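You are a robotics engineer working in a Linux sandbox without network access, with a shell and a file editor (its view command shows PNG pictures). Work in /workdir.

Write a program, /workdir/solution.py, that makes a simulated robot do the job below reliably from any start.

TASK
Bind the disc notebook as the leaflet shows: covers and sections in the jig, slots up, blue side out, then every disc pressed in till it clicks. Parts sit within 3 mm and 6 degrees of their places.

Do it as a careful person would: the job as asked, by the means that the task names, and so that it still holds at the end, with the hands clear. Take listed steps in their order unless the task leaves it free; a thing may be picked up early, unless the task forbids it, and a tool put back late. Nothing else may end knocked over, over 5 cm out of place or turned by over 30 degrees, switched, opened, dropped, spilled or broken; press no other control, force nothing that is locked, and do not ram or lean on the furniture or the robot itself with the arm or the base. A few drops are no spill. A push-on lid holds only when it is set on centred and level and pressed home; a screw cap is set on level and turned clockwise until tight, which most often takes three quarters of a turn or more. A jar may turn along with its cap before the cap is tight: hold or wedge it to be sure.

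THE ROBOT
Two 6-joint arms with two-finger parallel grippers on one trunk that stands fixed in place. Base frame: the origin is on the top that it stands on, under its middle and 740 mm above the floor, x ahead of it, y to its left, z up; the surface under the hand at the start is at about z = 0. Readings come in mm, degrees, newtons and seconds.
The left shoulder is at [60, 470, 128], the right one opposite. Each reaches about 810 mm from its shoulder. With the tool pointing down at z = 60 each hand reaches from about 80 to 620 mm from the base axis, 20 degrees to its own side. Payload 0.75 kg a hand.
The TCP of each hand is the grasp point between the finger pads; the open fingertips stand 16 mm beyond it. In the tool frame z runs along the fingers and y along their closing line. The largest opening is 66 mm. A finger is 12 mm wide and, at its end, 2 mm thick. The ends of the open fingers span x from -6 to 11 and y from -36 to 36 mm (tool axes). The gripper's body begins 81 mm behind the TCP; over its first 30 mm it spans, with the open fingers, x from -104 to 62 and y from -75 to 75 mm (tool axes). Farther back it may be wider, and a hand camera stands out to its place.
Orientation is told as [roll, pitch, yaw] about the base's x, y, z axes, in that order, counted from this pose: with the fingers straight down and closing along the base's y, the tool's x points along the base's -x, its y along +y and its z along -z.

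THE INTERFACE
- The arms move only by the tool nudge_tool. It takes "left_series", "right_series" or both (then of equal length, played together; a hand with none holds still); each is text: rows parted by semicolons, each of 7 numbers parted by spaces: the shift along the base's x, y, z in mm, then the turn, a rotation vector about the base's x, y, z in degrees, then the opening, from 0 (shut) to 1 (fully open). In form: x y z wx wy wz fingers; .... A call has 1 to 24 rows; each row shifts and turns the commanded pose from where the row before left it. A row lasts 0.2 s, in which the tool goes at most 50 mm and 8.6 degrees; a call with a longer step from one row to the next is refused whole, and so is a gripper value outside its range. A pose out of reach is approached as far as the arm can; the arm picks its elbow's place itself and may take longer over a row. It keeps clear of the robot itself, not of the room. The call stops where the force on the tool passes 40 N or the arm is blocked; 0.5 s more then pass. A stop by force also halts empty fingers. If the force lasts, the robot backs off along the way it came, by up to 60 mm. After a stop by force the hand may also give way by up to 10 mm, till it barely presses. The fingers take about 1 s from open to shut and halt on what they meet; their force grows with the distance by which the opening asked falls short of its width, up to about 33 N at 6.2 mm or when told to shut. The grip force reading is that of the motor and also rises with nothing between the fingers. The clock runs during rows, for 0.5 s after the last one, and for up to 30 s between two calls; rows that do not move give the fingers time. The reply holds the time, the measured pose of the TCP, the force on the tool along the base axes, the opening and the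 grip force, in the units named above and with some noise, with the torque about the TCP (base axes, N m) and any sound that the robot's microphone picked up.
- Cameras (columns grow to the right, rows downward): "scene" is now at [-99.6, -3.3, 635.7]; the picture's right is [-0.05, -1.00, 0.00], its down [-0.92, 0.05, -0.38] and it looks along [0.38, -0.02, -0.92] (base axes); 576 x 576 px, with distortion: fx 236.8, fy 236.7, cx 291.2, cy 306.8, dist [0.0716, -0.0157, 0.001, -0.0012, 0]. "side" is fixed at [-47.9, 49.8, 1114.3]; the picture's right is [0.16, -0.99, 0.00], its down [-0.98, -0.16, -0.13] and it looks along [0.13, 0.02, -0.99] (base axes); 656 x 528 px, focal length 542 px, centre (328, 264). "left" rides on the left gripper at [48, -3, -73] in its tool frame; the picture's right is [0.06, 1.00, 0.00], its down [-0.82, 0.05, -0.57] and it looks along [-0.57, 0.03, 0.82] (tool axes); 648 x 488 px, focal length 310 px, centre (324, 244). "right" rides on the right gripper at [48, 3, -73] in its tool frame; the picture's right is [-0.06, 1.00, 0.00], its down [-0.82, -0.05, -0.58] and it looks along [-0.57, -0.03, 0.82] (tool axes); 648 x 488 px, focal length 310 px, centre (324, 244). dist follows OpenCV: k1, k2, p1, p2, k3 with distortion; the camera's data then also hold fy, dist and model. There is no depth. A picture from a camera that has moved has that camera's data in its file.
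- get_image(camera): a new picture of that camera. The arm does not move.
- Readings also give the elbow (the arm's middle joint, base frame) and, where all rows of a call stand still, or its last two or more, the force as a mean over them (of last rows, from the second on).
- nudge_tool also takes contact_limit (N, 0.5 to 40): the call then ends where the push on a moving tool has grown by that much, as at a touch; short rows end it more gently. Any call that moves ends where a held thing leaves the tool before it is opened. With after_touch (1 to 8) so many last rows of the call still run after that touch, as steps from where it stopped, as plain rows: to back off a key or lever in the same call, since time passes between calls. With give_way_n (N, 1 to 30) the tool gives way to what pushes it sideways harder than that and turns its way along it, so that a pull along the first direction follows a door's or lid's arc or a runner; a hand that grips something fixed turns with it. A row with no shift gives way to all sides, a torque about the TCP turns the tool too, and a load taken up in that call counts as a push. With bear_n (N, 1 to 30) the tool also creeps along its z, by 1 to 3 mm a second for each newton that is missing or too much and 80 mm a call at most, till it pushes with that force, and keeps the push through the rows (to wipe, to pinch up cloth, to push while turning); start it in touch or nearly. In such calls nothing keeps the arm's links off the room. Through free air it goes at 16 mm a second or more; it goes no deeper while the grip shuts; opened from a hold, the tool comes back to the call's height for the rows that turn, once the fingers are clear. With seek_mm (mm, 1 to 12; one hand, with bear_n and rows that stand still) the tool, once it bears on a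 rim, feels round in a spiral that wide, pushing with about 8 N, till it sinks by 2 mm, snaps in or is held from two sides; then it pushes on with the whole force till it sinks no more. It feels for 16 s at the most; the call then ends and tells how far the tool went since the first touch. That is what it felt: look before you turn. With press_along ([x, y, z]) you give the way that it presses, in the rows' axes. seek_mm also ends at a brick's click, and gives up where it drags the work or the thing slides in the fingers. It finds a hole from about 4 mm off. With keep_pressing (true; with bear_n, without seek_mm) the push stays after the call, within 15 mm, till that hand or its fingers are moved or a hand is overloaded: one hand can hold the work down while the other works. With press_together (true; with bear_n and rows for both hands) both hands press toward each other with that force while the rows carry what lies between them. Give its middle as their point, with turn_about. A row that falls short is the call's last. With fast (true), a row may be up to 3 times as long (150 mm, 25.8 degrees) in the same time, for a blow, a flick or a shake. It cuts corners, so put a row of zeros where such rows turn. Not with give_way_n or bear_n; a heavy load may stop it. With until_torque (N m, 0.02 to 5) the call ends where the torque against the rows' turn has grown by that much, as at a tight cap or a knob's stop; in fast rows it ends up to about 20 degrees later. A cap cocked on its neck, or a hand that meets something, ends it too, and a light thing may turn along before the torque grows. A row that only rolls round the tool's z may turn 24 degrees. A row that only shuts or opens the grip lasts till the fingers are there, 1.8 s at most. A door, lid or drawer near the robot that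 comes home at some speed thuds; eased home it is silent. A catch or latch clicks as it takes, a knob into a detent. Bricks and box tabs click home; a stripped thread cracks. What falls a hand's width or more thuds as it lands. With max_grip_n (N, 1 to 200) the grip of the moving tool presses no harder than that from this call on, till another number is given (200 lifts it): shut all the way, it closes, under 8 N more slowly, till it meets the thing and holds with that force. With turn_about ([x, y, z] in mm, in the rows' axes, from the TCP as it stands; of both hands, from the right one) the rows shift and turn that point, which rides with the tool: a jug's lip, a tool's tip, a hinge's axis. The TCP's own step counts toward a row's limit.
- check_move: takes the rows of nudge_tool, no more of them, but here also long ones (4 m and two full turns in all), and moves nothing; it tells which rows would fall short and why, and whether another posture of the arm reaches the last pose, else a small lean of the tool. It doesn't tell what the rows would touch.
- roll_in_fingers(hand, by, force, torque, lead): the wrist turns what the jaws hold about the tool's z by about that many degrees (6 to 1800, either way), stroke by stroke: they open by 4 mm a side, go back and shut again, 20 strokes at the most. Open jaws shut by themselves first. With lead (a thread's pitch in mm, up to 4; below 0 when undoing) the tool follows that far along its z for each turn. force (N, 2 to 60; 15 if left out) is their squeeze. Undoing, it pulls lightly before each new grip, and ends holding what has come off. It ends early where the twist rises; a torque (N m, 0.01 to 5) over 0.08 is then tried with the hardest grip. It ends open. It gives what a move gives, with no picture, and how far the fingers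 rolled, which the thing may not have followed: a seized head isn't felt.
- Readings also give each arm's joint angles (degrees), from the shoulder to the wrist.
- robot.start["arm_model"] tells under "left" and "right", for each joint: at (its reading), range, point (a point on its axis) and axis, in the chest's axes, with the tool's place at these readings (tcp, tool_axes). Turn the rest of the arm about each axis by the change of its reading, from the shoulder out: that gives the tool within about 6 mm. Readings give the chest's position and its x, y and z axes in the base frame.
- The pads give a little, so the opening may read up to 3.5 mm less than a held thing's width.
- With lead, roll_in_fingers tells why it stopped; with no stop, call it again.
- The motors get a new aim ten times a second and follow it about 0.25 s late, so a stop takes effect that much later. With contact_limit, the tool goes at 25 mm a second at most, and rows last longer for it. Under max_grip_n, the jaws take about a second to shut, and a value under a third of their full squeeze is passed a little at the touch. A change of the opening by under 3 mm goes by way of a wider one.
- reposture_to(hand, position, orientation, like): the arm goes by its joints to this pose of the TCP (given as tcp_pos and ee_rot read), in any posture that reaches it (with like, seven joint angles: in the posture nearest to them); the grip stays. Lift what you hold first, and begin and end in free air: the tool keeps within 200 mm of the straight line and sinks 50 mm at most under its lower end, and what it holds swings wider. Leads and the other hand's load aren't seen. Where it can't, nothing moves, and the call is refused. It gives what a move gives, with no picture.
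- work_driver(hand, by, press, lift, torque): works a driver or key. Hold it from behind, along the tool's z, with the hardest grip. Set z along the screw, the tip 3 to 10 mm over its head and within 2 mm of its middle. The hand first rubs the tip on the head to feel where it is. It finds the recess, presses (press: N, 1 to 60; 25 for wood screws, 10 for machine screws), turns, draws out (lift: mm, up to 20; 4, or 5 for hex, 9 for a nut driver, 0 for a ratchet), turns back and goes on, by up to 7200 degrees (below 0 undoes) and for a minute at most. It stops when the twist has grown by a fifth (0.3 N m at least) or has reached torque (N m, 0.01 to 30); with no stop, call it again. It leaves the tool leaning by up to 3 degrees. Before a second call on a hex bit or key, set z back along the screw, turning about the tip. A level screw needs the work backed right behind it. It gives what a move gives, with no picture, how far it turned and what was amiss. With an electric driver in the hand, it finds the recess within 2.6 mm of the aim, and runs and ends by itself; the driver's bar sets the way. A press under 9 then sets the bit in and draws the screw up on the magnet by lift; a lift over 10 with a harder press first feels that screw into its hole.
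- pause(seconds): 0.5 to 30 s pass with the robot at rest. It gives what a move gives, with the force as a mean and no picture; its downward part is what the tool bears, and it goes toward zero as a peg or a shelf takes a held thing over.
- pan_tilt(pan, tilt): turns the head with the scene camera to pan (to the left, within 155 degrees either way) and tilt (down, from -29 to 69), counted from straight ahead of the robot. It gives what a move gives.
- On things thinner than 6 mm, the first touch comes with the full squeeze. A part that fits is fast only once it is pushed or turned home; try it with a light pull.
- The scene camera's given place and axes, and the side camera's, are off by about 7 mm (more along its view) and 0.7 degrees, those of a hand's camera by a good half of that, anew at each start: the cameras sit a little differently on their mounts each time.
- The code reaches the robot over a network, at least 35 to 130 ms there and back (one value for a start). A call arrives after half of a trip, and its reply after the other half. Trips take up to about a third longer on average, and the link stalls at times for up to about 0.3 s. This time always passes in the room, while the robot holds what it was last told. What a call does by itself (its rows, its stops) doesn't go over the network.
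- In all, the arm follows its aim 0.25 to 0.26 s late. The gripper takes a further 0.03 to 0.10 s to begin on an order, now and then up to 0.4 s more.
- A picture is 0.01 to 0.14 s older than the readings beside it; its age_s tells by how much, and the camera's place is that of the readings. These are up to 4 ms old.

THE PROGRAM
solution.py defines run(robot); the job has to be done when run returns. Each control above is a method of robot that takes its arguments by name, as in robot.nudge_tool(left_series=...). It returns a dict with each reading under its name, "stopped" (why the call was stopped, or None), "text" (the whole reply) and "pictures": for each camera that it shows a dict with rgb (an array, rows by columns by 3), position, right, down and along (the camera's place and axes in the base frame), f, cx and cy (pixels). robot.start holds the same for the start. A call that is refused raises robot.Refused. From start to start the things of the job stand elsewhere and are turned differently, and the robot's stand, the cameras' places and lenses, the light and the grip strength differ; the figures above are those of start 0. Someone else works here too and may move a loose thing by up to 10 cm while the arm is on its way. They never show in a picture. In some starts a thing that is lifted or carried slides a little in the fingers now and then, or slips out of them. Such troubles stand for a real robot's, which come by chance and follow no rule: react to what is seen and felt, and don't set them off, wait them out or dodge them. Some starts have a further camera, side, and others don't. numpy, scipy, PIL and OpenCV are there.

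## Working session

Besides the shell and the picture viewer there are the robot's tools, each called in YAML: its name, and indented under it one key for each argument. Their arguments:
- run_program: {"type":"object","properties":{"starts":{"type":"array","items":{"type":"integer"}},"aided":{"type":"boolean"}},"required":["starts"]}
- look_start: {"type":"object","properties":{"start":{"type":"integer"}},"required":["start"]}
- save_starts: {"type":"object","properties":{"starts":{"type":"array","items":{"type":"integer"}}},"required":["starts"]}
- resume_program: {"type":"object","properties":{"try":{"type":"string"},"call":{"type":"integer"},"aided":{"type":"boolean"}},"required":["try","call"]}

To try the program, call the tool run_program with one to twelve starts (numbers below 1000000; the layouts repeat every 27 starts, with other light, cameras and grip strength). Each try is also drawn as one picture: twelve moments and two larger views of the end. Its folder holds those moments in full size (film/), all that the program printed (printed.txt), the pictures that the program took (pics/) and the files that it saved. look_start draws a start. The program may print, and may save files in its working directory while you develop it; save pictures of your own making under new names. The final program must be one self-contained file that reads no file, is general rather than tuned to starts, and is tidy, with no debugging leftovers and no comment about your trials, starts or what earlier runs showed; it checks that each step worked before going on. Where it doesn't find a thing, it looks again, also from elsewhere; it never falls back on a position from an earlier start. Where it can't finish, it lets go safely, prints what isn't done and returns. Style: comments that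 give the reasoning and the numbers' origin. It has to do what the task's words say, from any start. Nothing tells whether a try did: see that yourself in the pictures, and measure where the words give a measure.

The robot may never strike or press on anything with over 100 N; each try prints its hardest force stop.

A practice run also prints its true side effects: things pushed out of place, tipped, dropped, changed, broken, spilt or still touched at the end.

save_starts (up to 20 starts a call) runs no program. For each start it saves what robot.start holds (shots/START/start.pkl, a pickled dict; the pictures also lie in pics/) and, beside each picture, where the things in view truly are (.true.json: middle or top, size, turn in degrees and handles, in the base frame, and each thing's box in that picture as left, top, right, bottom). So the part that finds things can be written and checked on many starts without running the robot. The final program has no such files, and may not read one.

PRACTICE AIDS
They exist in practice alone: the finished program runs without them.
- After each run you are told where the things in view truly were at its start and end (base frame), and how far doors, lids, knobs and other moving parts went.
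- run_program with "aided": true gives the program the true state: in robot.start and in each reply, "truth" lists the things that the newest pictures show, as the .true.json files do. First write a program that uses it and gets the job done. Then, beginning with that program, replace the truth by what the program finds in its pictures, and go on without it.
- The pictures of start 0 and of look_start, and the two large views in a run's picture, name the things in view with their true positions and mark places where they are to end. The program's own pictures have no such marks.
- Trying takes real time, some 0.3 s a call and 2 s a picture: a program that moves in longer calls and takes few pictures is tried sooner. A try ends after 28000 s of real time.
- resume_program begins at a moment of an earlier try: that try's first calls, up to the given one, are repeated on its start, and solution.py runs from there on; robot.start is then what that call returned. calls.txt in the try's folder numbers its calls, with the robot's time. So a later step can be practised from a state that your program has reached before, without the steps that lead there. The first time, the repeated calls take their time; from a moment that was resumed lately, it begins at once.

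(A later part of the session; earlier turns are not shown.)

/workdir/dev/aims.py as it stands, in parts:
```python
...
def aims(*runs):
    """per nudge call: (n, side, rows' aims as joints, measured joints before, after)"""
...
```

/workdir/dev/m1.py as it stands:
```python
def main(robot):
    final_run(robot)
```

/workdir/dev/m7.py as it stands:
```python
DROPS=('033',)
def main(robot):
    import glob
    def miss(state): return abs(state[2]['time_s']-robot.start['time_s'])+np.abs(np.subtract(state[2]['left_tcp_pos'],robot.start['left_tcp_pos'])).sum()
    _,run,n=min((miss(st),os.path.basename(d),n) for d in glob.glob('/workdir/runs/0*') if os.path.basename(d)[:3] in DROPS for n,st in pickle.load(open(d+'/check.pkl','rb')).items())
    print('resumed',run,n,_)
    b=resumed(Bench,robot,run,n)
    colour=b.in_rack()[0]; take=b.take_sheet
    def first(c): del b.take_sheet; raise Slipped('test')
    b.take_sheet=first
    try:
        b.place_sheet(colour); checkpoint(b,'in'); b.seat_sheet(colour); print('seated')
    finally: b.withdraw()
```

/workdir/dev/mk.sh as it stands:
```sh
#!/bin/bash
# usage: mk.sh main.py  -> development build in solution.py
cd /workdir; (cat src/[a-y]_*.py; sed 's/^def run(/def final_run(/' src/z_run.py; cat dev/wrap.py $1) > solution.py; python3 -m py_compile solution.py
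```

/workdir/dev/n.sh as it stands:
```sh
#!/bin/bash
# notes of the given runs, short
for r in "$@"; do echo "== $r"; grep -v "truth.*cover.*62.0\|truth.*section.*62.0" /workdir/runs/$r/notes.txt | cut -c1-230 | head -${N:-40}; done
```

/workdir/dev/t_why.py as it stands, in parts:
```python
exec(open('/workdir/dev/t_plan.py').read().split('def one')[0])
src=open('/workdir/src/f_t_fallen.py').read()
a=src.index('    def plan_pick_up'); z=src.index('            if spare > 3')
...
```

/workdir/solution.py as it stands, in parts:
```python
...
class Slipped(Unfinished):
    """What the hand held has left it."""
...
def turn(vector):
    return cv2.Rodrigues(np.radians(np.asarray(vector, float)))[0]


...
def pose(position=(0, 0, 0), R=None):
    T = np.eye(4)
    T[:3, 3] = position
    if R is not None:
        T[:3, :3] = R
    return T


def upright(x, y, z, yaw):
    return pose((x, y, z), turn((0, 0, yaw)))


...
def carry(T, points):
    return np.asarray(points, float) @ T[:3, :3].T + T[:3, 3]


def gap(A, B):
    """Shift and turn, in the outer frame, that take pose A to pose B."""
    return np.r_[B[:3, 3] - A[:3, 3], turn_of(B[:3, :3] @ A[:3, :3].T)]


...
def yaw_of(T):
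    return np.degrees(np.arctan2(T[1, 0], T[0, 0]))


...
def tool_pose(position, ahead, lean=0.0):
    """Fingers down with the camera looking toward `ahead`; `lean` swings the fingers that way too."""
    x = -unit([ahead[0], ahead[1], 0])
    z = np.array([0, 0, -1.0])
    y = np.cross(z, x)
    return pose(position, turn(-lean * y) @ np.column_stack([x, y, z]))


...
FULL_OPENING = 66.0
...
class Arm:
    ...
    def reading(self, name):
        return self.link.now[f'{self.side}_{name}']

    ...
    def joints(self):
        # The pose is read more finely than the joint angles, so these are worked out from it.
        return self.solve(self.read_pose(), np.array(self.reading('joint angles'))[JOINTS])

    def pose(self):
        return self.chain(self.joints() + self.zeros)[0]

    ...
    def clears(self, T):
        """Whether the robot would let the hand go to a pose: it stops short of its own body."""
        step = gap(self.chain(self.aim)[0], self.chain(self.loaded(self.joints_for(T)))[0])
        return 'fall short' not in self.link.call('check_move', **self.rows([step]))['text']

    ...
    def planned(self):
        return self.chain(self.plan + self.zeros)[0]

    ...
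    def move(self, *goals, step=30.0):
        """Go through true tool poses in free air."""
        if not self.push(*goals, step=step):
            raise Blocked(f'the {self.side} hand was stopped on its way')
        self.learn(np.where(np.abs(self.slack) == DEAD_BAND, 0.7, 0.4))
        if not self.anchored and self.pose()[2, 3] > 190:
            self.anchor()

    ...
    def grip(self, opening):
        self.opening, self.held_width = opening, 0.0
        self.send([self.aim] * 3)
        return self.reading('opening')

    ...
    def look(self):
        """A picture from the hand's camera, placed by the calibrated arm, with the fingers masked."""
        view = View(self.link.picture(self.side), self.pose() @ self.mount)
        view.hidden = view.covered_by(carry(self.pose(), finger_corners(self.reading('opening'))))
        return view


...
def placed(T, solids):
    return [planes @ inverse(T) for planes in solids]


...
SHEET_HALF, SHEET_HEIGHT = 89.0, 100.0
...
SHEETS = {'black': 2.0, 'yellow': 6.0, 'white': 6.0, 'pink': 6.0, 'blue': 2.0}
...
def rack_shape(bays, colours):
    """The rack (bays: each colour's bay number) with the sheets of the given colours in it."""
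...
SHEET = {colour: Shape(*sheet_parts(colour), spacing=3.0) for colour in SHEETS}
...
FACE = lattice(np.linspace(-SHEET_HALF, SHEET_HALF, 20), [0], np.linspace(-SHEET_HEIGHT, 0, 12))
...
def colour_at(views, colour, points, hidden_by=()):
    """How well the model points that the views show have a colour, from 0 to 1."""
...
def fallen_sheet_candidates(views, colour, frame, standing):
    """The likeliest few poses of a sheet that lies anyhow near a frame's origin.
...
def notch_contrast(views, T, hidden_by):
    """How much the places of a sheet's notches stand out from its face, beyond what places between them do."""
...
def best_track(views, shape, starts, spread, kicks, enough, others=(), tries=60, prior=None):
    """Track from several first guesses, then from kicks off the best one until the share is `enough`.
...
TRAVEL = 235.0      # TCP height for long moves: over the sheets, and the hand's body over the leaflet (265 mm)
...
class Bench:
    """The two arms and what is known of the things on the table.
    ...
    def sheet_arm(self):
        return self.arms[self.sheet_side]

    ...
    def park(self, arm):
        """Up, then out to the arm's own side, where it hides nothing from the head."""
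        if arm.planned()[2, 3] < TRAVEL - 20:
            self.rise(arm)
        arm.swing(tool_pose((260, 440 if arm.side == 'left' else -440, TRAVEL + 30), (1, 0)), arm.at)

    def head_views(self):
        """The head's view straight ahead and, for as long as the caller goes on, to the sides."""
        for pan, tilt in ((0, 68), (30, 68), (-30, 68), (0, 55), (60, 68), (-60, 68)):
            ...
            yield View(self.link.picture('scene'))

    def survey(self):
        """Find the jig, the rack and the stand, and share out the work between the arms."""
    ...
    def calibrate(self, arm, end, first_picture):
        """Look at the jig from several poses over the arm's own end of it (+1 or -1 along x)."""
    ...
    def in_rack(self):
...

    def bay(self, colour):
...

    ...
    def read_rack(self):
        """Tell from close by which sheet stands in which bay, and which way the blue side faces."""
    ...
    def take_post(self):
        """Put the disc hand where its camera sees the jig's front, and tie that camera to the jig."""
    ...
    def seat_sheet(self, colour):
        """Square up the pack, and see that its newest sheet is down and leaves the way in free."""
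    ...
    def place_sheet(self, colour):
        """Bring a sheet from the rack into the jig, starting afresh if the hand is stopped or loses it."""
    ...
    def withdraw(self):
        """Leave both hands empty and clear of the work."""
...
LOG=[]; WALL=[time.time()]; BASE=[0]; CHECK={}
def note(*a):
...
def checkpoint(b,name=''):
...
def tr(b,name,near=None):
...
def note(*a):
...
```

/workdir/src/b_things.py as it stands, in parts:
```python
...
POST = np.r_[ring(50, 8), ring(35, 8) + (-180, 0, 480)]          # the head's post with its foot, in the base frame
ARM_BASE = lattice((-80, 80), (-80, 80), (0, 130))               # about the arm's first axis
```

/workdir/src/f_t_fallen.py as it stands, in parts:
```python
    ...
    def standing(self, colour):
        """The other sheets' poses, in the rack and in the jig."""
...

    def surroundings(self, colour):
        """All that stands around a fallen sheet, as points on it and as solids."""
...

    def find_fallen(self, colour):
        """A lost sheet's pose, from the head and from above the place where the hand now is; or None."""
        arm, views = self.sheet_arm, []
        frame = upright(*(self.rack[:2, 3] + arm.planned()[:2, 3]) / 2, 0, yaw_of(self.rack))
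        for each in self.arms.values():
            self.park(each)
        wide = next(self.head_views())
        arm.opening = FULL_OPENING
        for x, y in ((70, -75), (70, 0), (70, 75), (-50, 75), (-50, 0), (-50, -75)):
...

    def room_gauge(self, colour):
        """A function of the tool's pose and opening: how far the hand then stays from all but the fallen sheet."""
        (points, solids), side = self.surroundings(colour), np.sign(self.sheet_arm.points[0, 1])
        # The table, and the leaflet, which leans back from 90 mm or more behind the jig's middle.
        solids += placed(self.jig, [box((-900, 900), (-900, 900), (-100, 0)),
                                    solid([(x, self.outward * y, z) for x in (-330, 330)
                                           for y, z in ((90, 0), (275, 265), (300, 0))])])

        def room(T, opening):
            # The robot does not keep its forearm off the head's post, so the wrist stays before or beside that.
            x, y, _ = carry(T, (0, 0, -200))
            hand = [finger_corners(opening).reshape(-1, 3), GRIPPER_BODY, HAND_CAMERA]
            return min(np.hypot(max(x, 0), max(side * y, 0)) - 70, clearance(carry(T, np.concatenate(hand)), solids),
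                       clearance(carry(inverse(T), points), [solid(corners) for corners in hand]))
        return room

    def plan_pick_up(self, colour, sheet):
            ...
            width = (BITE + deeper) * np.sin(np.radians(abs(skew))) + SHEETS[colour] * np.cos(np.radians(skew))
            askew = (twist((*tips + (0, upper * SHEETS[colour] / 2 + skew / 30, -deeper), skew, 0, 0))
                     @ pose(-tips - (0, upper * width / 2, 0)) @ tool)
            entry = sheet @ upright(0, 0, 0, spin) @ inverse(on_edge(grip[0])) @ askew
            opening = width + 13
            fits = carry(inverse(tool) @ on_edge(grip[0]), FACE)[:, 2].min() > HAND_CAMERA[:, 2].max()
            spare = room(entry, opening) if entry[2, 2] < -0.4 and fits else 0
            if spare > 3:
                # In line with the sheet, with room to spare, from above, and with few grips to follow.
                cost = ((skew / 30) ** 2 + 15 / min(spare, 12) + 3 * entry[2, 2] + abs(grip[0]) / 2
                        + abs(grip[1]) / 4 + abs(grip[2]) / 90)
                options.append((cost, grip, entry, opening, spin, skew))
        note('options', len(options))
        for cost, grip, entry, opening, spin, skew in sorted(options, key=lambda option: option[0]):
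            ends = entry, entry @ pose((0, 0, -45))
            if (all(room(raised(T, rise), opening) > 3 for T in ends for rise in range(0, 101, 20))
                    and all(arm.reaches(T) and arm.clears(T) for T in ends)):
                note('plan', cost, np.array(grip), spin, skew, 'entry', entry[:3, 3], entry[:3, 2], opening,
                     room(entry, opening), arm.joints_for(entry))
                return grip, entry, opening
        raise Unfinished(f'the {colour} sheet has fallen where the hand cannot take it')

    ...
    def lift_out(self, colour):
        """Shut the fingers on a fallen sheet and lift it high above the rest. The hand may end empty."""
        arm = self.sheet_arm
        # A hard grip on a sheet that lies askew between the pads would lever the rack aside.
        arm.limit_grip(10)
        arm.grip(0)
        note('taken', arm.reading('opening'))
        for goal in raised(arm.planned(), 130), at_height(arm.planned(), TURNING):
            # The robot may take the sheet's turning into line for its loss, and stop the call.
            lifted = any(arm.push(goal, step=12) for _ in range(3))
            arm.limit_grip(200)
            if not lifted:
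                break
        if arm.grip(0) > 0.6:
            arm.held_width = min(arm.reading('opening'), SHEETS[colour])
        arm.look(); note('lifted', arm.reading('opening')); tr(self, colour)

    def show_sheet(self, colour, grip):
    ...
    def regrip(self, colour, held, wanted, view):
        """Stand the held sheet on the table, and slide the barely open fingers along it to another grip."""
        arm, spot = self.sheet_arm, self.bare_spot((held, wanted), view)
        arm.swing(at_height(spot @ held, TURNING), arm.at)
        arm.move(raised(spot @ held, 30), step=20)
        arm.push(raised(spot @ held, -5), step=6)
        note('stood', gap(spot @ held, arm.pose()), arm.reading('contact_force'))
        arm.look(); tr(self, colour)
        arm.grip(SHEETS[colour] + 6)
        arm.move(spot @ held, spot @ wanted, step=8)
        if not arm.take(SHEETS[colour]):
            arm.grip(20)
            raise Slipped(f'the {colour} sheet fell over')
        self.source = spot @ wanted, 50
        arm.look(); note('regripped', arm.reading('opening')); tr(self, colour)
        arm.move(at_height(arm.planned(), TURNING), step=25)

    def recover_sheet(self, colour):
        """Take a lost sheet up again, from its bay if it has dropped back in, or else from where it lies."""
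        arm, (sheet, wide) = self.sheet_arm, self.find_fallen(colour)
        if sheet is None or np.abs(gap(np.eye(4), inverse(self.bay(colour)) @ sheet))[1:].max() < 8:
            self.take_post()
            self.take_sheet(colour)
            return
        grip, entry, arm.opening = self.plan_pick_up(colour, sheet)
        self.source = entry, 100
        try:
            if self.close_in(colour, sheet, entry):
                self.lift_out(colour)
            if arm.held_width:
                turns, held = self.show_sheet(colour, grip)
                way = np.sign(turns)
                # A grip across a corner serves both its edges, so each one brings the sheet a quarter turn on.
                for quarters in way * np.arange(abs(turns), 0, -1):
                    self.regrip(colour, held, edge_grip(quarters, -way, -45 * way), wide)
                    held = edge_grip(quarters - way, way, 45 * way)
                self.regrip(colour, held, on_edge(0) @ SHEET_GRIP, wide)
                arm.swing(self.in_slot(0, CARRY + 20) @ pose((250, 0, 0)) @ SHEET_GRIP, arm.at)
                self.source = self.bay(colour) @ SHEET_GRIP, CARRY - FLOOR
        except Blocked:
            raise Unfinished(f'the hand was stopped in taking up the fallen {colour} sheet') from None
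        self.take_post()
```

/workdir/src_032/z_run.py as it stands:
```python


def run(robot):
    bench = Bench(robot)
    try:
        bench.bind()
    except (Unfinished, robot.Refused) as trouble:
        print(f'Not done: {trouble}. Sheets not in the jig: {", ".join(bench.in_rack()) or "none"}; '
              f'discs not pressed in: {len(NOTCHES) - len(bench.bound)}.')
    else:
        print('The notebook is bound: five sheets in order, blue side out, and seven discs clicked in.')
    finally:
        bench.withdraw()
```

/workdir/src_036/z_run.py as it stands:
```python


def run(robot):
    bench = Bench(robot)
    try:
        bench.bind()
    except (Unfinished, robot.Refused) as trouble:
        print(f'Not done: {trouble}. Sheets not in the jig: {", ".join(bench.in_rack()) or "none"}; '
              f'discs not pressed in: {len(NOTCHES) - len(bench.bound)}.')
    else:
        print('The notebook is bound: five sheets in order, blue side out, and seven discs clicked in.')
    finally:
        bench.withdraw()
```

```bash
cd /workdir && python3 - <<'E'
def sub(f,a,b):
    s=open(f).read(); assert s.count(a)==1,(f,a,s.count(a)); open(f,'w').write(s.replace(a,b))
f='src/f_t_fallen.py'
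s=open(f).read()
a=s.index("    def find_fallen("); b=s.index("    def room_gauge(")
s=s[:a]+'''    def fit_fallen(self, colour, frame, views, wide):
        """A lost sheet's pose from near views and the head's wide one, or None."""
        _, solids = self.surroundings(colour)
        # The robot's post and the arm's base are as dark as the black cover.
        known = [POST, ARM_BASE + (*self.sheet_arm.points[0, :2], 0)]
        known += [carry(T, FACE) for T in self.standing(colour).values()]
        fits = [best_track(views, SHEET[colour], [T], [10] * 6, (3, 3, 3, 3, 2, 2), 0.8, solids, tries=12)
                for T in fallen_sheet_candidates(views + [wide], colour, frame, known) + [self.bay(colour)]]
        faces = ('blue', 'white') if colour == 'blue' else (colour,)
        for fit in sorted(fits, key=lambda fit: -fit.share):
            # Shadows have straight edges too, so the face has to have the sheet's colour.
            if fit.share > 0.48 and sum(colour_at(views, face, carry(fit.T, FACE), solids) for face in faces) > 0.65:
                over = fit.T @ pose((0, 0, -SHEET_HEIGHT), turn((180, 0, 0)))
                sheet = max(fit.T, over, key=lambda T: notch_contrast(views, T, solids))
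                note('fallen', carry(sheet, (0, 0, -50)), sheet[:3, 2], fit.share,
                     np.array([notch_contrast(views, T, solids) for T in (fit.T, over)]))
                tr(self, colour)
                return sheet
        note('no sheet', np.array([fit.share for fit in fits]))
        return None

    def find_fallen(self, colour):
        """Look for a lost sheet from above the place where the hand now is. Returns its pose and the head's view."""
        arm, views = self.sheet_arm, []
        frame = upright(*(self.rack[:2, 3] + arm.planned()[:2, 3]) / 2, 0, yaw_of(self.rack))
        for each in self.arms.values():
            self.park(each)
        wide = next(self.head_views())
        arm.opening = FULL_OPENING
        for height in (TRAVEL + 20, TRAVEL + 90):
            for x, y in ((70, -75), (70, 0), (70, 75), (-50, 75), (-50, 0), (-50, -75)):
                goal = frame @ tool_pose((x, y, height), (-1, 0))
                if arm.clears(goal):
                    arm.move(goal)
                    views.append(arm.look())
            sheet = self.fit_fallen(colour, frame, views, wide)
            if sheet is not None:
                break
        else:
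            return self.bay(colour), wide       # it is hardest to see there, and is looked for again from close by
        # The fall may have jolted the rack.
        rack = best_track(views, rack_shape(self.bays, [c for c in self.in_rack() if c != colour]), [self.rack],
                          (6, 6, 0.7, 0.3, 0.3, 3), (8, 8, 0, 0, 0, 2), 0.6, placed(sheet, SHEET[colour].solids), 20)
        note('jolt', gap(self.rack, rack.T), rack.share)
        if rack.share > 0.48:
            self.rack = upright(*rack.T[:2, 3], 0, yaw_of(rack.T))
        return sheet, wide

'''+s[b:]
open(f,'w').write(s)
sub(f,"if sheet is None or np.abs(gap(","if np.abs(gap(")
sub(f,"options.append((cost, grip, entry, opening, spin, skew))","options.append((cost, grip, entry, opening))")
sub(f,"for cost, grip, entry, opening, spin, skew in sorted","for _, grip, entry, opening in sorted")
sub(f,"note('plan', cost, np.array(grip), spin, skew, 'entry'","note('plan', _, np.array(grip), 'entry'")
sub(f,"        arm.look(); note('lifted', arm.reading('opening')); tr(self, colour)\n","        note('lifted', arm.reading('opening'))\n")
sub(f,"        arm.look(); tr(self, colour)\n","")
sub(f,"        arm.look(); note('regripped', arm.reading('opening')); tr(self, colour)\n","        note('regripped', arm.reading('opening'))\n")
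E
sed -n '/def lift_out/,/def show_sheet/p;/def regrip/,$p' src/f_t_fallen.py; dev/mk.sh dev/m7.py; grep -c "def fit_fallen" solution.py
```

```text
    def lift_out(self, colour):
        """Shut the fingers on a fallen sheet and lift it high above the rest. The hand may end empty."""
        arm = self.sheet_arm
        # A hard grip on a sheet that lies askew between the pads would lever the rack aside.
        arm.limit_grip(10)
        arm.grip(0)
        note('taken', arm.reading('opening'))
        for goal in raised(arm.planned(), 130), at_height(arm.planned(), TURNING):
            # The robot may take the sheet's turning into line for its loss, and stop the call.
            lifted = any(arm.push(goal, step=12) for _ in range(3))
            arm.limit_grip(200)
            if not lifted:
                break
        if arm.grip(0) > 0.6:
            arm.held_width = min(arm.reading('opening'), SHEETS[colour])
        note('lifted', arm.reading('opening'))

    def show_sheet(self, colour, grip):
    def regrip(self, colour, held, wanted, view):
        """Stand the held sheet on the table, and slide the barely open fingers along it to another grip."""
        arm, spot = self.sheet_arm, self.bare_spot((held, wanted), view)
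        arm.swing(at_height(spot @ held, TURNING), arm.at)
        arm.move(raised(spot @ held, 30), step=20)
        arm.push(raised(spot @ held, -5), step=6)
        note('stood', gap(spot @ held, arm.pose()), arm.reading('contact_force'))
        arm.grip(SHEETS[colour] + 6)
        arm.move(spot @ held, spot @ wanted, step=8)
        if not arm.take(SHEETS[colour]):
            arm.grip(20)
            raise Slipped(f'the {colour} sheet fell over')
        self.source = spot @ wanted, 50
        note('regripped', arm.reading('opening'))
        arm.move(at_height(arm.planned(), TURNING), step=25)

    def recover_sheet(self, colour):
        """Take a lost sheet up again, from its bay if it has dropped back in, or else from where it lies."""
        arm, (sheet, wide) = self.sheet_arm, self.find_fallen(colour)
        if np.abs(gap(np.eye(4), inverse(self.bay(colour)) @ sheet))[1:].max() < 8:
            self.take_post()
            self.take_sheet(colour)
            return
        grip, entry, arm.opening = self.plan_pick_up(colour, sheet)
        self.source = entry, 100
        try:
            if self.close_in(colour, sheet, entry):
                self.lift_out(colour)
            if arm.held_width:
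                turns, held = self.show_sheet(colour, grip)
                way = np.sign(turns)
                # A grip across a corner serves both its edges, so each one brings the sheet a quarter turn on.
                for quarters in way * np.arange(abs(turns), 0, -1):
                    self.regrip(colour, held, edge_grip(quarters, -way, -45 * way), wide)
                    held = edge_grip(quarters - way, way, 45 * way)
                self.regrip(colour, held, on_edge(0) @ SHEET_GRIP, wide)
                arm.swing(self.in_slot(0, CARRY + 20) @ pose((250, 0, 0)) @ SHEET_GRIP, arm.at)
                self.source = self.bay(colour) @ SHEET_GRIP, CARRY - FLOOR
        except Blocked:
            raise Unfinished(f'the hand was stopped in taking up the fallen {colour} sheet') from None
        self.take_post()
1
```

resume_program:
  try: "033_start100"
  call: 71
  aided: true

```text
start 100: the program ran to its end; ended at 291 s after 90 calls; force stops 0; side effects: none; picture: runs/054_start100/film.png
truly, at the start (base frame, mm): black back cover middle [106.0, 210.0, 62.0], turned -64.0 degrees; yellow leaf section middle [147.0, 231.0, 62.0], turned -64.0 degrees; white leaf section middle [228.0, 270.0, 62.0], turned -64.0 degrees; pink leaf section middle [67.0, 191.0, 62.0], turned -64.0 degrees; blue front cover middle [189.0, 251.0, 62.0], turned -64.0 degrees; binding disc middle [50.0, -214.0, 32.0], turned -112.0 degrees; binding disc middle [35.0, -251.0, 32.0], turned -112.0 degrees; binding disc middle [20.0, -288.0, 32.0], turned -112.0 degrees; binding disc middle [5.0, -325.0, 32.0], turned -112.0 degrees; binding disc middle [108.0, -258.0, 32.0], turned -112.0 degrees; binding disc middle [93.0, -295.0, 32.0],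 turned -112.0 degrees; binding disc middle [78.0, -333.0, 32.0], turned -112.0 degrees; disc notebook leaflet middle [432.0, -33.0, 133.0], turned -83.0 degrees; sheet rack middle [147.0, 231.0, 21.0], turned -64.0 degrees; left clip middle [540.0, -453.0, 64.0], turned to -0.0 degrees (shut 0.0, open 100.0); disc stand middle [59.0, -282.0, 11.0], turned -112.0 degrees
truly, at the end (base frame, mm): black back cover middle [217.0, -50.0, 62.0], turned 90.0 degrees; yellow leaf section middle [147.0, 231.0, 62.0], turned -64.0 degrees; white leaf section middle [228.0, 270.0, 62.0], turned -64.0 degrees; pink leaf section middle [67.0, 191.0, 62.0], turned -64.0 degrees; blue front cover middle [189.0, 253.0, 62.0], turned -64.0 degrees; binding disc middle [50.0, -214.0, 32.0], turned -112.0 degrees; binding disc middle [35.0, -251.0, 32.0], turned -112.0 degrees; binding disc middle [20.0, -288.0, 32.0], turned -112.0 degrees; binding disc middle [5.0, -325.0, 32.0], turned -112.0 degrees; binding disc middle [108.0, -258.0, 32.0], turned -112.0 degrees; binding disc middle [93.0, -295.0, 32.0], turned -112.0 degrees; binding disc middle [78.0, -333.0, 32.0], turned -112.0 degrees; left clip middle [540.0, -453.0, 64.0], turned to -0.0 degrees (shut 0.0, open 100.0); sheet rack middle [147.0, 231.0, 21.0], turned -64.0 degrees; disc stand middle [59.0, -282.0, 11.0], turned -112.0 degrees; box lid middle [560.0, -550.0, 78.0], turned -78.0 degrees
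truly, parts that move: left clip turns from 0 (shut) to 100 (open) degrees: -0 at the start, -0 to -0 on the way, -0 at the end
resumed 033_start100 71 0.3999999999999915
The black sheet slipped out of the hand.
seated
```

```bash
cd /workdir && N=30 dev/n.sh 054_start100; dev/mk.sh dev/m1.py
```

```text
== 054_start100
[71] slipped
[96] fallen [203.87 150.01  99.15] [ 0.11 -0.70  0.70] 0.53 [0.46 0.03]
[96]    truth black back cover [206.0, 147.0, 97.0] -88.0 43 [0.0, 195.0]
[96] jolt [-0.40  0.24  0.15  0.12  0.67 -0.17] 0.59
[96] options 861
[98] plan -1.3 [  0.00   0.00 -30.00] entry [207.72 130.13 133.50] [-0.08  0.26 -0.96] 15.0 18.02 [ 68.24  15.05  89.60  -1.51  89.24 161.47]
[108] last look [ 0.34 -2.58  0.87 -0.40  0.59 -0.62] 0.89
[113] taken 2.1
[118] lifted 2.1
[123] shown [-6.97  1.14 -7.26 -0.08 -1.26  0.12] 0.99
[123]    truth black back cover [335.0, 372.0, 277.0] -178.0 10 [213.0, 341.0]
[125] spot [300.00 480.00] 180.0 1.0
[128] stood [ 0.02  0.06 -1.42 -0.23  0.46  0.06] [2.7, 0.8, 11.9]
[131] regripped 1.8
[136] post [-0.08  0.43 -0.89  0.12  0.20  0.07] 0.84
[138] in hand [ 4.78  0.17 -6.25  0.24 -0.90  0.64] 0.75
[144] in hand [-0.80  0.77  0.10  0.59  0.08  0.46] 0.82
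[153] lowered [-0.65  0.06  2.13 -0.03 -0.24 -0.23] [0.1, -1.9, 3.8]
[155] CHECKPOINT in wall 172 sim 274.2
[156] seated -6.19 110.47 0.89 True
```

```bash
cd /workdir && python3 - <<'E'
def sub(f,a,b):
    s=open(f).read(); assert s.count(a)==1,(f,a,s.count(a)); open(f,'w').write(s.replace(a,b))
f='src/f_t_fallen.py'
sub(f,"                        + abs(grip[1]) / 4 + abs(grip[2]) / 90)","                        + abs(grip[1]) / 4 + abs(grip[2]) / 90 + spin / 240)")
sub(f,"# In line with the sheet, with room to spare, from above, and with few grips to follow.","# In line with the sheet, with room to spare, from above, and with little turning to follow.")
E
dev/mk.sh dev/m1.py; grep -c "spin / 240" solution.py; tail -3 solution.py; cp -r src src_054
```

```text
1
    if a[0] in ('STOP','REFUSED'): print(f'[{BASE[0]+len(LOG)}]',*a)
def main(robot):
    final_run(robot)
```

run_program:
  starts: [5018,6017,4,28,1001,4044]
  aided: true

```text
start 5018: the program ran to its end; ended at 781 s after 441 calls; force stops 0; side effects: none; picture: runs/055_start5018/film.png
truly, at the start (base frame, mm): black back cover middle [64.0, 213.0, 62.0], turned -59.0 degrees; yellow leaf section middle [104.0, 237.0, 62.0], turned -59.0 degrees; white leaf section middle [181.0, 283.0, 62.0], turned -59.0 degrees; pink leaf section middle [27.0, 191.0, 62.0], turned -59.0 degrees; blue front cover middle [144.0, 261.0, 62.0], turned -59.0 degrees; binding disc middle [197.0, -226.0, 32.0], turned -92.0 degrees; binding disc middle [196.0, -266.0, 32.0], turned -92.0 degrees; binding disc middle [195.0, -306.0, 32.0], turned -92.0 degrees; binding disc middle [194.0, -346.0, 32.0], turned -92.0 degrees; binding disc middle [267.0, -248.0, 32.0], turned -92.0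 degrees; binding disc middle [266.0, -288.0, 32.0], turned -92.0 degrees; binding disc middle [264.0, -328.0, 32.0], turned -92.0 degrees; disc notebook leaflet middle [460.0, -167.0, 133.0], turned -75.0 degrees; disc stand middle [229.0, -287.0, 11.0], turned -92.0 degrees; left clip middle [539.0, -453.0, 64.0], turned to -0.0 degrees (shut 0.0, open 100.0); sheet rack middle [104.0, 237.0, 21.0], turned -59.0 degrees
truly, at the end (base frame, mm): black back cover middle [215.0, -49.0, 62.0], turned -90.0 degrees; yellow leaf section middle [211.0, -50.0, 62.0], turned -90.0 degrees; white leaf section middle [204.0, -50.0, 62.0], turned -90.0 degrees; pink leaf section middle [198.0, -50.0, 62.0], turned -90.0 degrees; blue front cover middle [194.0, -50.0, 62.0], turned -90.0 degrees; binding disc middle [204.0, 25.0, 120.0], turned -90.0 degrees; binding disc middle [204.0, -50.0, 120.0], turned -90.0 degrees; binding disc middle [204.0, -75.0, 120.0], turned -90.0 degrees; binding disc middle [204.0, -100.0, 120.0], turned -90.0 degrees; binding disc middle [204.0, -125.0, 120.0], turned -90.0 degrees; binding disc middle [204.0, 0.0, 120.0], turned -90.0 degrees; binding disc middle [204.0, -25.0, 120.0], turned -90.0 degrees; disc stand middle [230.0, -277.0, 11.0], turned -92.0 degrees; left clip middle [539.0, -453.0, 64.0], turned to -0.0 degrees (shut 0.0, open 100.0); sheet rack middle [103.0, 237.0, 21.0], turned -59.0 degrees; box lid middle [560.0, -550.0, 78.0], turned -78.0 degrees
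truly, parts that move: left clip turns from 0 (shut) to 100 (open) degrees: -0 at the start, -0 to -0 on the way, -0 at the end
The notebook is bound: five sheets in order, blue side out, and seven discs clicked in.

start 6017: the program ran to its end; ended at 755 s after 423 calls; force stops 0; side effects: none; picture: runs/055_start6017/film.png
truly, at the start (base frame, mm): black back cover middle [64.0, 213.0, 62.0], turned -59.0 degrees; yellow leaf section middle [104.0, 237.0, 62.0], turned -59.0 degrees; white leaf section middle [181.0, 283.0, 62.0], turned -59.0 degrees; pink leaf section middle [27.0, 191.0, 62.0], turned -59.0 degrees; blue front cover middle [144.0, 261.0, 62.0], turned -59.0 degrees; binding disc middle [197.0, -226.0, 32.0], turned -92.0 degrees; binding disc middle [196.0, -266.0, 32.0], turned -92.0 degrees; binding disc middle [195.0, -306.0, 32.0], turned -92.0 degrees; binding disc middle [194.0, -346.0, 32.0], turned -92.0 degrees; binding disc middle [267.0, -248.0, 32.0], turned -92.0 degrees; binding disc middle [266.0, -288.0, 32.0], turned -92.0 degrees; binding disc middle [264.0, -328.0, 32.0], turned -92.0 degrees; disc notebook leaflet middle [460.0, -167.0, 133.0], turned -75.0 degrees; disc stand middle [229.0, -287.0, 11.0], turned -92.0 degrees; left clip middle [539.0, -453.0, 64.0], turned to -0.0 degrees (shut 0.0, open 100.0); sheet rack middle [104.0, 237.0, 21.0], turned -59.0 degrees
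truly, at the end (base frame, mm): black back cover middle [216.0, -50.0, 62.0], turned -90.0 degrees; yellow leaf section middle [212.0, -50.0, 62.0], turned -90.0 degrees; white leaf section middle [204.0, -50.0, 62.0], turned -90.0 degrees; pink leaf section middle [198.0, -50.0, 62.0], turned -90.0 degrees; blue front cover middle [194.0, -50.0, 62.0], turned -90.0 degrees; binding disc middle [204.0, 25.0, 120.0], turned -90.0 degrees; binding disc middle [204.0, -50.0, 120.0], turned -90.0 degrees; binding disc middle [204.0, -75.0, 120.0], turned -90.0 degrees; binding disc middle [204.0, -100.0, 120.0], turned -90.0 degrees; binding disc middle [204.0, -125.0, 120.0], turned -90.0 degrees; binding disc middle [204.0, 0.0, 120.0], turned -90.0 degrees; binding disc middle [204.0, -25.0, 120.0], turned -90.0 degrees; disc stand middle [230.0, -286.0, 11.0], turned -91.0 degrees; left clip middle [539.0, -453.0, 64.0], turned to -0.0 degrees (shut 0.0, open 100.0); sheet rack middle [104.0, 237.0, 21.0], turned -59.0 degrees; box lid middle [560.0, -550.0, 78.0], turned -78.0 degrees
truly, parts that move: left clip turns from 0 (shut) to 100 (open) degrees: -0 at the start, -0 to -0 on the way, -0 at the end
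The notebook is bound: five sheets in order, blue side out, and seven discs clicked in.

start 4: the program ran to its end; ended at 795 s after 457 calls; force stops 0; side effects: none; picture: runs/055_start4/film.png
truly, at the start (base frame, mm): black back cover middle [77.0, 164.0, 62.0], turned -58.0 degrees; yellow leaf section middle [116.0, 189.0, 62.0], turned -58.0 degrees; white leaf section middle [193.0, 236.0, 62.0], turned -58.0 degrees; pink leaf section middle [40.0, 141.0, 62.0], turned -58.0 degrees; blue front cover middle [156.0, 213.0, 62.0], turned -58.0 degrees; binding disc middle [134.0, -246.0, 32.0], turned -99.0 degrees; binding disc middle [128.0, -286.0, 32.0], turned -99.0 degrees; binding disc middle [122.0, -325.0, 32.0], turned -99.0 degrees; binding disc middle [116.0, -365.0, 32.0], turned -99.0 degrees; binding disc middle [201.0, -276.0, 32.0], turned -99.0 degrees; binding disc middle [195.0, -316.0, 32.0], turned -99.0 degrees; binding disc middle [189.0, -355.0, 32.0], turned -99.0 degrees; disc notebook leaflet middle [454.0, -97.0, 133.0], turned -84.0 degrees; sheet rack middle [116.0, 189.0, 21.0], turned -58.0 degrees; disc stand middle [159.0, -310.0, 11.0], turned -99.0 degrees; left clip middle [539.0, -453.0, 64.0], turned to -0.0 degrees (shut 0.0, open 100.0)
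truly, at the end (base frame, mm): black back cover middle [217.0, -50.0, 62.0], turned -90.0 degrees; yellow leaf section middle [210.0, -50.0, 62.0], turned -90.0 degrees; white leaf section middle [204.0, -50.0, 62.0], turned -90.0 degrees; pink leaf section middle [198.0, -50.0, 62.0], turned -90.0 degrees; blue front cover middle [194.0, -50.0, 62.0], turned -90.0 degrees; binding disc middle [204.0, 25.0, 120.0], turned -91.0 degrees; binding disc middle [204.0, -25.0, 120.0], turned -90.0 degrees; binding disc middle [204.0, -75.0, 120.0], turned -90.0 degrees; binding disc middle [204.0, -100.0, 120.0], turned -90.0 degrees; binding disc middle [204.0, -125.0, 120.0], turned -90.0 degrees; binding disc middle [204.0, 0.0, 120.0], turned -90.0 degrees; binding disc middle [204.0, -50.0, 120.0], turned -90.0 degrees; disc stand middle [171.0, -295.0, 11.0], turned -107.0 degrees; left clip middle [539.0, -453.0, 64.0], turned to -0.0 degrees (shut 0.0, open 100.0); box lid middle [560.0, -550.0, 78.0], turned -78.0 degrees; pen pot middle [560.0, 470.0, 49.0], turned -90.0 degrees
truly, parts that move: left clip turns from 0 (shut) to 100 (open) degrees: -0 at the start, -0 to -0 on the way, -0 at the end
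The notebook is bound: five sheets in order, blue side out, and seven discs clicked in.

start 28: the program ran to its end; ended at 804 s after 441 calls; force stops 0; side effects: none; picture: runs/055_start28/film.png
truly, at the start (base frame, mm): black back cover middle [41.0, 176.0, 62.0], turned -61.0 degrees; yellow leaf section middle [82.0, 199.0, 62.0], turned -61.0 degrees; white leaf section middle [161.0, 242.0, 62.0], turned -61.0 degrees; pink leaf section middle [3.0, 156.0, 62.0], turned -61.0 degrees; blue front cover middle [122.0, 221.0, 62.0], turned -61.0 degrees; binding disc middle [241.0, -262.0, 32.0], turned -108.0 degrees; binding disc middle [229.0, -300.0, 32.0], turned -108.0 degrees; binding disc middle [217.0, -338.0, 32.0], turned -108.0 degrees; binding disc middle [205.0, -376.0, 32.0], turned -108.0 degrees; binding disc middle [301.0, -302.0, 32.0], turned -108.0 degrees; binding disc middle [289.0, -340.0, 32.0], turned -108.0 degrees; binding disc middle [277.0, -378.0, 32.0], turned -108.0 degrees; pen pot middle [510.0, 470.0, 49.0], turned -90.0 degrees; left clip middle [490.0, -453.0, 64.0], turned to -0.0 degrees (shut 0.0, open 100.0); disc stand middle [255.0, -329.0, 11.0], turned -108.0 degrees; box lid middle [510.0, -550.0, 78.0], turned -78.0 degrees
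truly, at the end (base frame, mm): black back cover middle [167.0, -50.0, 62.0], turned -90.0 degrees; yellow leaf section middle [160.0, -49.0, 62.0], turned -90.0 degrees; white leaf section middle [154.0, -50.0, 62.0], turned -90.0 degrees; pink leaf section middle [148.0, -50.0, 62.0], turned -90.0 degrees; blue front cover middle [144.0, -49.0, 62.0], turned -90.0 degrees; binding disc middle [154.0, 25.0, 120.0], turned -90.0 degrees; binding disc middle [154.0, -25.0, 120.0], turned -90.0 degrees; binding disc middle [154.0, -75.0, 120.0], turned -90.0 degrees; binding disc middle [154.0, -100.0, 120.0], turned -90.0 degrees; binding disc middle [154.0, -125.0, 120.0], turned -90.0 degrees; binding disc middle [154.0, 0.0, 120.0], turned -90.0 degrees; binding disc middle [154.0, -50.0, 120.0], turned -90.0 degrees; disc stand middle [257.0, -325.0, 11.0], turned -107.0 degrees; left clip middle [490.0, -453.0, 64.0], turned to -0.0 degrees (shut 0.0, open 100.0); box lid middle [510.0, -550.0, 78.0], turned -78.0 degrees; pen pot middle [510.0, 470.0, 49.0], turned -90.0 degrees
truly, parts that move: left clip turns from 0 (shut) to 100 (open) degrees: -0 at the start, -0 to -0 on the way, -0 at the end
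The notebook is bound: five sheets in order, blue side out, and seven discs clicked in.

start 1001: the program ran to its end; ended at 887 s after 481 calls; force stops 0; side effects: none; picture: runs/055_start1001/film.png
truly, at the start (base frame, mm): black back cover middle [101.0, 256.0, 62.0], turned -75.0 degrees; yellow leaf section middle [146.0, 268.0, 62.0], turned -75.0 degrees; white leaf section middle [233.0, 291.0, 62.0], turned -75.0 degrees; pink leaf section middle [59.0, 245.0, 62.0], turned -75.0 degrees; blue front cover middle [191.0, 280.0, 62.0], turned -75.0 degrees; binding disc middle [65.0, -226.0, 32.0], turned -96.0 degrees; binding disc middle [61.0, -265.0, 32.0], turned -96.0 degrees; binding disc middle [56.0, -305.0, 32.0], turned -96.0 degrees; binding disc middle [52.0, -345.0, 32.0], turned -96.0 degrees; binding disc middle [132.0, -253.0, 32.0], turned -96.0 degrees; binding disc middle [128.0, -293.0, 32.0], turned -96.0 degrees; binding disc middle [123.0, -333.0, 32.0], turned -96.0 degrees; disc notebook leaflet middle [422.0, 38.0, 133.0], turned -93.0 degrees; sheet rack middle [146.0, 268.0, 21.0], turned -75.0 degrees; left clip middle [489.0, -403.0, 64.0], turned to -0.0 degrees (shut 0.0, open 100.0); disc stand middle [92.0, -289.0, 11.0], turned -96.0 degrees
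truly, at the end (base frame, mm): black back cover middle [165.0, 0.0, 62.0], turned -90.0 degrees; yellow leaf section middle [161.0, 0.0, 62.0], turned -90.0 degrees; white leaf section middle [154.0, 0.0, 62.0], turned -90.0 degrees; pink leaf section middle [148.0, 0.0, 62.0], turned -90.0 degrees; blue front cover middle [144.0, 0.0, 62.0], turned -90.0 degrees; binding disc middle [154.0, -75.0, 120.0], turned -90.0 degrees; binding disc middle [154.0, 50.0, 120.0], turned -90.0 degrees; binding disc middle [154.0, 0.0, 120.0], turned -90.0 degrees; binding disc middle [154.0, -50.0, 120.0], turned -90.0 degrees; binding disc middle [154.0, 75.0, 120.0], turned -90.0 degrees; binding disc middle [154.0, 25.0, 120.0], turned -90.0 degrees; binding disc middle [154.0, -25.0, 120.0], turned -90.0 degrees; left clip middle [489.0, -403.0, 64.0], turned to -0.0 degrees (shut 0.0, open 100.0); box lid middle [510.0, -500.0, 78.0], turned -78.0 degrees; sheet rack middle [146.0, 268.0, 21.0], turned -75.0 degrees; pen pot middle [510.0, 520.0, 49.0], turned -90.0 degrees
truly, parts that move: left clip turns from 0 (shut) to 100 (open) degrees: -0 at the start, -0 to -0 on the way, -0 at the end
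The notebook is bound: five sheets in order, blue side out, and seven discs clicked in.

start 4044: the program ran to its end; ended at 839 s after 482 calls; force stops 0; side effects: none; picture: runs/055_start4044/film.png
truly, at the start (base frame, mm): black back cover middle [71.0, 256.0, 62.0], turned -83.0 degrees; yellow leaf section middle [117.0, 262.0, 62.0], turned -83.0 degrees; white leaf section middle [206.0, 272.0, 62.0], turned -83.0 degrees; pink leaf section middle [27.0, 251.0, 62.0], turned -83.0 degrees; blue front cover middle [163.0, 267.0, 62.0], turned -83.0 degrees; binding disc middle [161.0, -235.0, 32.0], turned -126.0 degrees; binding disc middle [138.0, -267.0, 32.0], turned -126.0 degrees; binding disc middle [114.0, -300.0, 32.0], turned -126.0 degrees; binding disc middle [91.0, -332.0, 32.0], turned -126.0 degrees; binding disc middle [206.0, -291.0, 32.0], turned -126.0 degrees; binding disc middle [183.0, -324.0, 32.0], turned -126.0 degrees; binding disc middle [160.0, -357.0, 32.0], turned -126.0 degrees; disc notebook leaflet middle [429.0, -28.0, 133.0], turned -87.0 degrees; disc stand middle [153.0, -303.0, 11.0], turned -126.0 degrees; sheet rack middle [117.0, 262.0, 21.0], turned -83.0 degrees; left clip middle [489.0, -403.0, 64.0], turned to -0.0 degrees (shut 0.0, open 100.0)
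truly, at the end (base frame, mm): black back cover middle [167.0, 0.0, 62.0], turned -90.0 degrees; yellow leaf section middle [160.0, 0.0, 62.0], turned -90.0 degrees; white leaf section middle [154.0, 0.0, 62.0], turned -90.0 degrees; pink leaf section middle [148.0, 0.0, 62.0], turned -90.0 degrees; blue front cover middle [144.0, 0.0, 62.0], turned -90.0 degrees; binding disc middle [154.0, -75.0, 120.0], turned -90.0 degrees; binding disc middle [154.0, 50.0, 120.0], turned -90.0 degrees; binding disc middle [154.0, 0.0, 120.0], turned -90.0 degrees; binding disc middle [154.0, -50.0, 120.0], turned -90.0 degrees; binding disc middle [154.0, 75.0, 120.0], turned -90.0 degrees; binding disc middle [154.0, 25.0, 120.0], turned -90.0 degrees; binding disc middle [154.0, -25.0, 120.0], turned -90.0 degrees; left clip middle [489.0, -403.0, 64.0], turned to -0.0 degrees (shut 0.0, open 100.0); disc stand middle [163.0, -287.0, 11.0], turned -123.0 degrees; box lid middle [510.0, -500.0, 78.0], turned -78.0 degrees; sheet rack middle [116.0, 262.0, 21.0], turned -83.0 degrees
truly, parts that move: left clip turns from 0 (shut) to 100 (open) degrees: -0 at the start, -0 to -0 on the way, -0 at the end
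[174] STOP stopped in row 8 (left hand): the held thing left the tool; the commanded pose is now the measured one
The pink sheet slipped out of the hand.
The notebook is bound: five sheets in order, blue side out, and seven discs clicked in.
```

```bash
cd /workdir && grep -n "" runs/055_start4044/notes.txt | sed -n '/STOP/,/CHECKPOINT pink/p' | cut -c1-210; grep -h "TEXT" runs/055_*/notes.txt | grep -v "heard" | cut -c1-200 | sort | uniq -c | head
```

```text
65:[174] STOP stopped in row 8 (left hand): the held thing left the tool; the commanded pose is now the measured one
66:[175] slipped
67:[200] fallen [ 29.37 256.54  62.90] [ 0.00 -0.00  1.00] 0.92 [ 1.53 -0.03]
68:[200]    truth pink leaf section [26.0, 253.0, 62.0] -83.0 0 [12.0, 112.0]
69:[200] jolt [-0.66  0.20  0.98  0.14  0.55 -0.02] 0.81
70:[202] post [ 0.33 -0.91  0.82  0.14 -0.04  0.07] 0.61
71:[206] rack [119.73 266.00   0.06] 96.89 0.81
72:[206] pink [ 1.25  0.62 -0.25 -0.00 -0.02  0.17] 0.93 1.0
73:[210] last look [ 0.05 -0.39  0.12  0.10 -0.35  0.24] 0.86
74:[214] taken [ 0.74  0.00 -1.22 -0.05  0.10  0.04] 5.2
75:[217] in hand [-1.83 -0.04 -0.22  0.23 -0.01  0.06] 0.99
76:[222] in hand [ 0.28 -0.34  0.38  0.04 -0.17  0.24] 0.95
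77:[226] lowered [-0.31 -0.31  0.23 -0.02 -0.07 -0.07] [-0.3, -1.3, 1.8]
78:[235] pinch 19.5 [-1.73  1.27 -2.02  0.41  0.34 -0.07]
79:[238] seated 1.82 113.48 0.7 True
80:[238]    truth black back cover [163.0, 0.0, 62.0] -90.0 0 [12.0, 112.0]
81:[238]    truth yellow leaf section [159.0, 0.0, 62.0] -90.0 0 [12.0, 112.0]
82:[238]    truth white leaf section [153.0, 0.0, 62.0] -90.0 0 [12.0, 112.0]
83:[238]    truth pink leaf section [147.0, 0.0, 62.0] -90.0 0 [12.0, 112.0]
84:[238] CHECKPOINT pink wall 535 sim 404.9
```

```bash
cd /workdir && grep -l "slipped" runs/0[0-3]*/printed.txt runs/055*/printed.txt | grep -v "03[4-9]_" | while read f; do echo "$f: $(grep -h -i 'slipped\|left the tool' $f | cut -c1-110 | tr '\n' '|')"; done | cut -c1-330; echo; grep -l "left the tool" runs/0[0-2]*/notes.txt runs/0[0-2]*/printed.txt 2>/dev/null | cut -d/ -f2 | sort -u | tr '\n' ' '
```

```text
runs/032_start6017/printed.txt: The pink sheet slipped out of the hand.|
runs/033_start103/printed.txt: [102] STOP stopped in row 8 (left hand): the held thing left the tool; the commanded pose is now the measured |The yellow sheet slipped out of the hand.|
runs/055_start4044/printed.txt: [174] STOP stopped in row 8 (left hand): the held thing left the tool; the commanded pose is now the measured |The pink sheet slipped out of the hand.|

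020_start4 020_start5 020_start9 022_start28 023_start1001 029_start4044 
```

```bash
cd /workdir && for r in 020_start4 020_start5 020_start9 022_start28 023_start1001 029_start4044 033_start103; do echo "== $r"; cat runs/$r/notes.txt runs/$r/printed.txt 2>/dev/null | grep -m1 -B3 -A2 "left the tool" | cut -c1-190; done; cat runs/031_start5018/printed.txt; ls runs | wc -l
```

```text
== 020_start4
[55] black [ 0.80  1.44  6.00 -0.82 -0.46 -0.36] 0.67 0.55
[58] last look [-0.45 -0.27  0.20 -0.63  1.01  0.32] 0.86 0.83
[61] taken [ 0.01  1.81 -0.26 -0.31  0.26 -0.40] 1.9
[63] STOP stopped in row 7 (left hand): the held thing left the tool; the commanded pose is now the measured one
Traceback (most recent call last):
  File "solution.py", line 1518, in run
== 020_start5
[345] held None pack [0.60 2.10] 0.98
[351] over [ 1.49  1.75 18.83]
[352] press [ 5.84  3.10 14.11] [2.5, 9.7, 19.4]
[353] STOP stopped in row 8 (right hand): the held thing left the tool; the commanded pose is now the measured one
Traceback (most recent call last):
  File "solution.py", line 1518, in run
== 020_start9
[396] last look [-0.61 -0.37 -0.07  1.73 -1.06  0.55] 0.64 0.8
[399] taken [ 0.69 -1.53 -0.25  0.01 -0.12 -0.46] 4.0
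[400] slid [ 0.00 12.00  0.00] [ 0.65 -3.51 -0.15 -0.41 -0.21 -0.57] [-0.1, -8.0, 2.8]
[402] STOP stopped in row 20 (right hand): the held thing left the tool; the commanded pose is now the measured one
Traceback (most recent call last):
  File "solution.py", line 1518, in run
== 022_start28
[159] pink [-0.03  0.01 -0.01  0.22 -0.10 -0.04] 0.89 1.0
[162] last look [ 0.63  0.34  0.65 -0.05 -0.00 -0.01] 0.86 1.0
[166] taken [ 0.33  0.08 -1.34  0.14 -0.26  0.33] 5.2
[167] STOP stopped in row 9 (left hand): the held thing left the tool; the commanded pose is now the measured one
[167] slipped
[174] rack [ 75.95 201.79 112.25] 118.48 0.65
== 023_start1001
[138] last look [-0.66 -0.17  0.82 -0.34  1.61  0.11] 0.96 0.83
[142] taken [-1.07 -0.97 -0.52  0.06  0.38 -0.17] 5.1
[143] slipped
[144] STOP stopped in row 1 (left hand): the held thing left the tool; the commanded pose is now the measured one
[144] STOP stopped in row 1 (left hand): the held thing left the tool; the commanded pose is now the measured one
Not done: the left hand was stopped on its way. Sheets not in the jig: white, pink, blue; discs not pressed in: 7.
== 029_start4044
[122] white [-0.09 -0.21  0.20  0.25  0.02 -0.01] 0.94 1.0
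[126] last look [-0.44 -0.37 -0.55  0.15  0.22  0.09] 0.87
[130] taken [-1.90 -1.39 -0.16  0.16  0.17 -0.14] 5.2
[131] STOP stopped in row 8 (left hand): the held thing left the tool; the commanded pose is now the measured one
[132] slipped
[139] rack [118.40 266.11  -0.47] 97.39 0.82
== 033_start103
[91] yellow [ 0.21 -0.57  0.87  0.10  0.01 -0.10] 0.92 0.97
[97] last look [ 1.83 -0.01 -1.76  0.10  0.05  0.07] 0.89
[101] taken [ 0.16 -0.24 -1.30 -0.04 -0.18  0.00] 4.9
[102] STOP stopped in row 8 (left hand): the held thing left the tool; the commanded pose is now the measured one
[103] slipped
[110] rack [ 79.47 254.46  -1.66] 78.01 0.83
Not done: the rack was not found. Sheets not in the jig: yellow, white, pink, blue; discs not pressed in: 7.
171
```

```bash
cd /workdir && cat > dev/m8.py <<'E'
def main(robot):
    rng=np.random.default_rng(int(robot.start['pictures']['scene']['rgb'].astype(np.int64).sum()))
    k=int(rng.choice([0,0,1,1,1,2,2,3,3,4])); row=int(rng.choice([7,8,9,10,11,13,14,15])); victim=list(SHEETS)[k]
    b=Bench(robot); start=b.link.now['pictures']; b.survey()
    b.calibrate(b.sheet_arm,1,start[b.sheet_side]); b.calibrate(b.disc_arm,-1,start[b.disc_side]); checkpoint(b,'calibrated')
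    b.read_rack(); b.take_post()
    for c in list(SHEETS)[:k]:
        b.place_sheet(c); b.seat_sheet(c)
    arm=b.sheet_arm; orig=arm.send; count=[0]
    def send(aims):
        if not arm.held_width: return orig(aims)
        left=row-count[0]; count[0]+=len(aims)
        if left>len(aims): return orig(aims)
        del arm.send
        def rows(steps): return {f'{arm.side}_series':'; '.join(' '.join(f'{v:.3f}' for v in (*s,0 if i<left-1 else 12/66)) for i,s in enumerate(steps))}
        arm.rows=rows; arm.held_width=0; arm.send(aims[:left+1]); del arm.rows
        arm.plan=arm.joints(); arm.grip(12); checkpoint(b,'dropped'); print('dropped',victim,'row',row,'call',len(LOG))
        raise Slipped('test')
    arm.send=send
    try: b.place_sheet(victim); b.seat_sheet(victim); print('seated')
    except Unfinished as e: print('FAILED',e)
    finally: b.withdraw()
E
dev/mk.sh dev/m8.py; tail -2 solution.py; sed -i "s/DROPS=('033',)/DROPS=('033','056','057','058','059','060','061','062')/" dev/m7.py
```

```text
    except Unfinished as e: print('FAILED',e)
    finally: b.withdraw()
```

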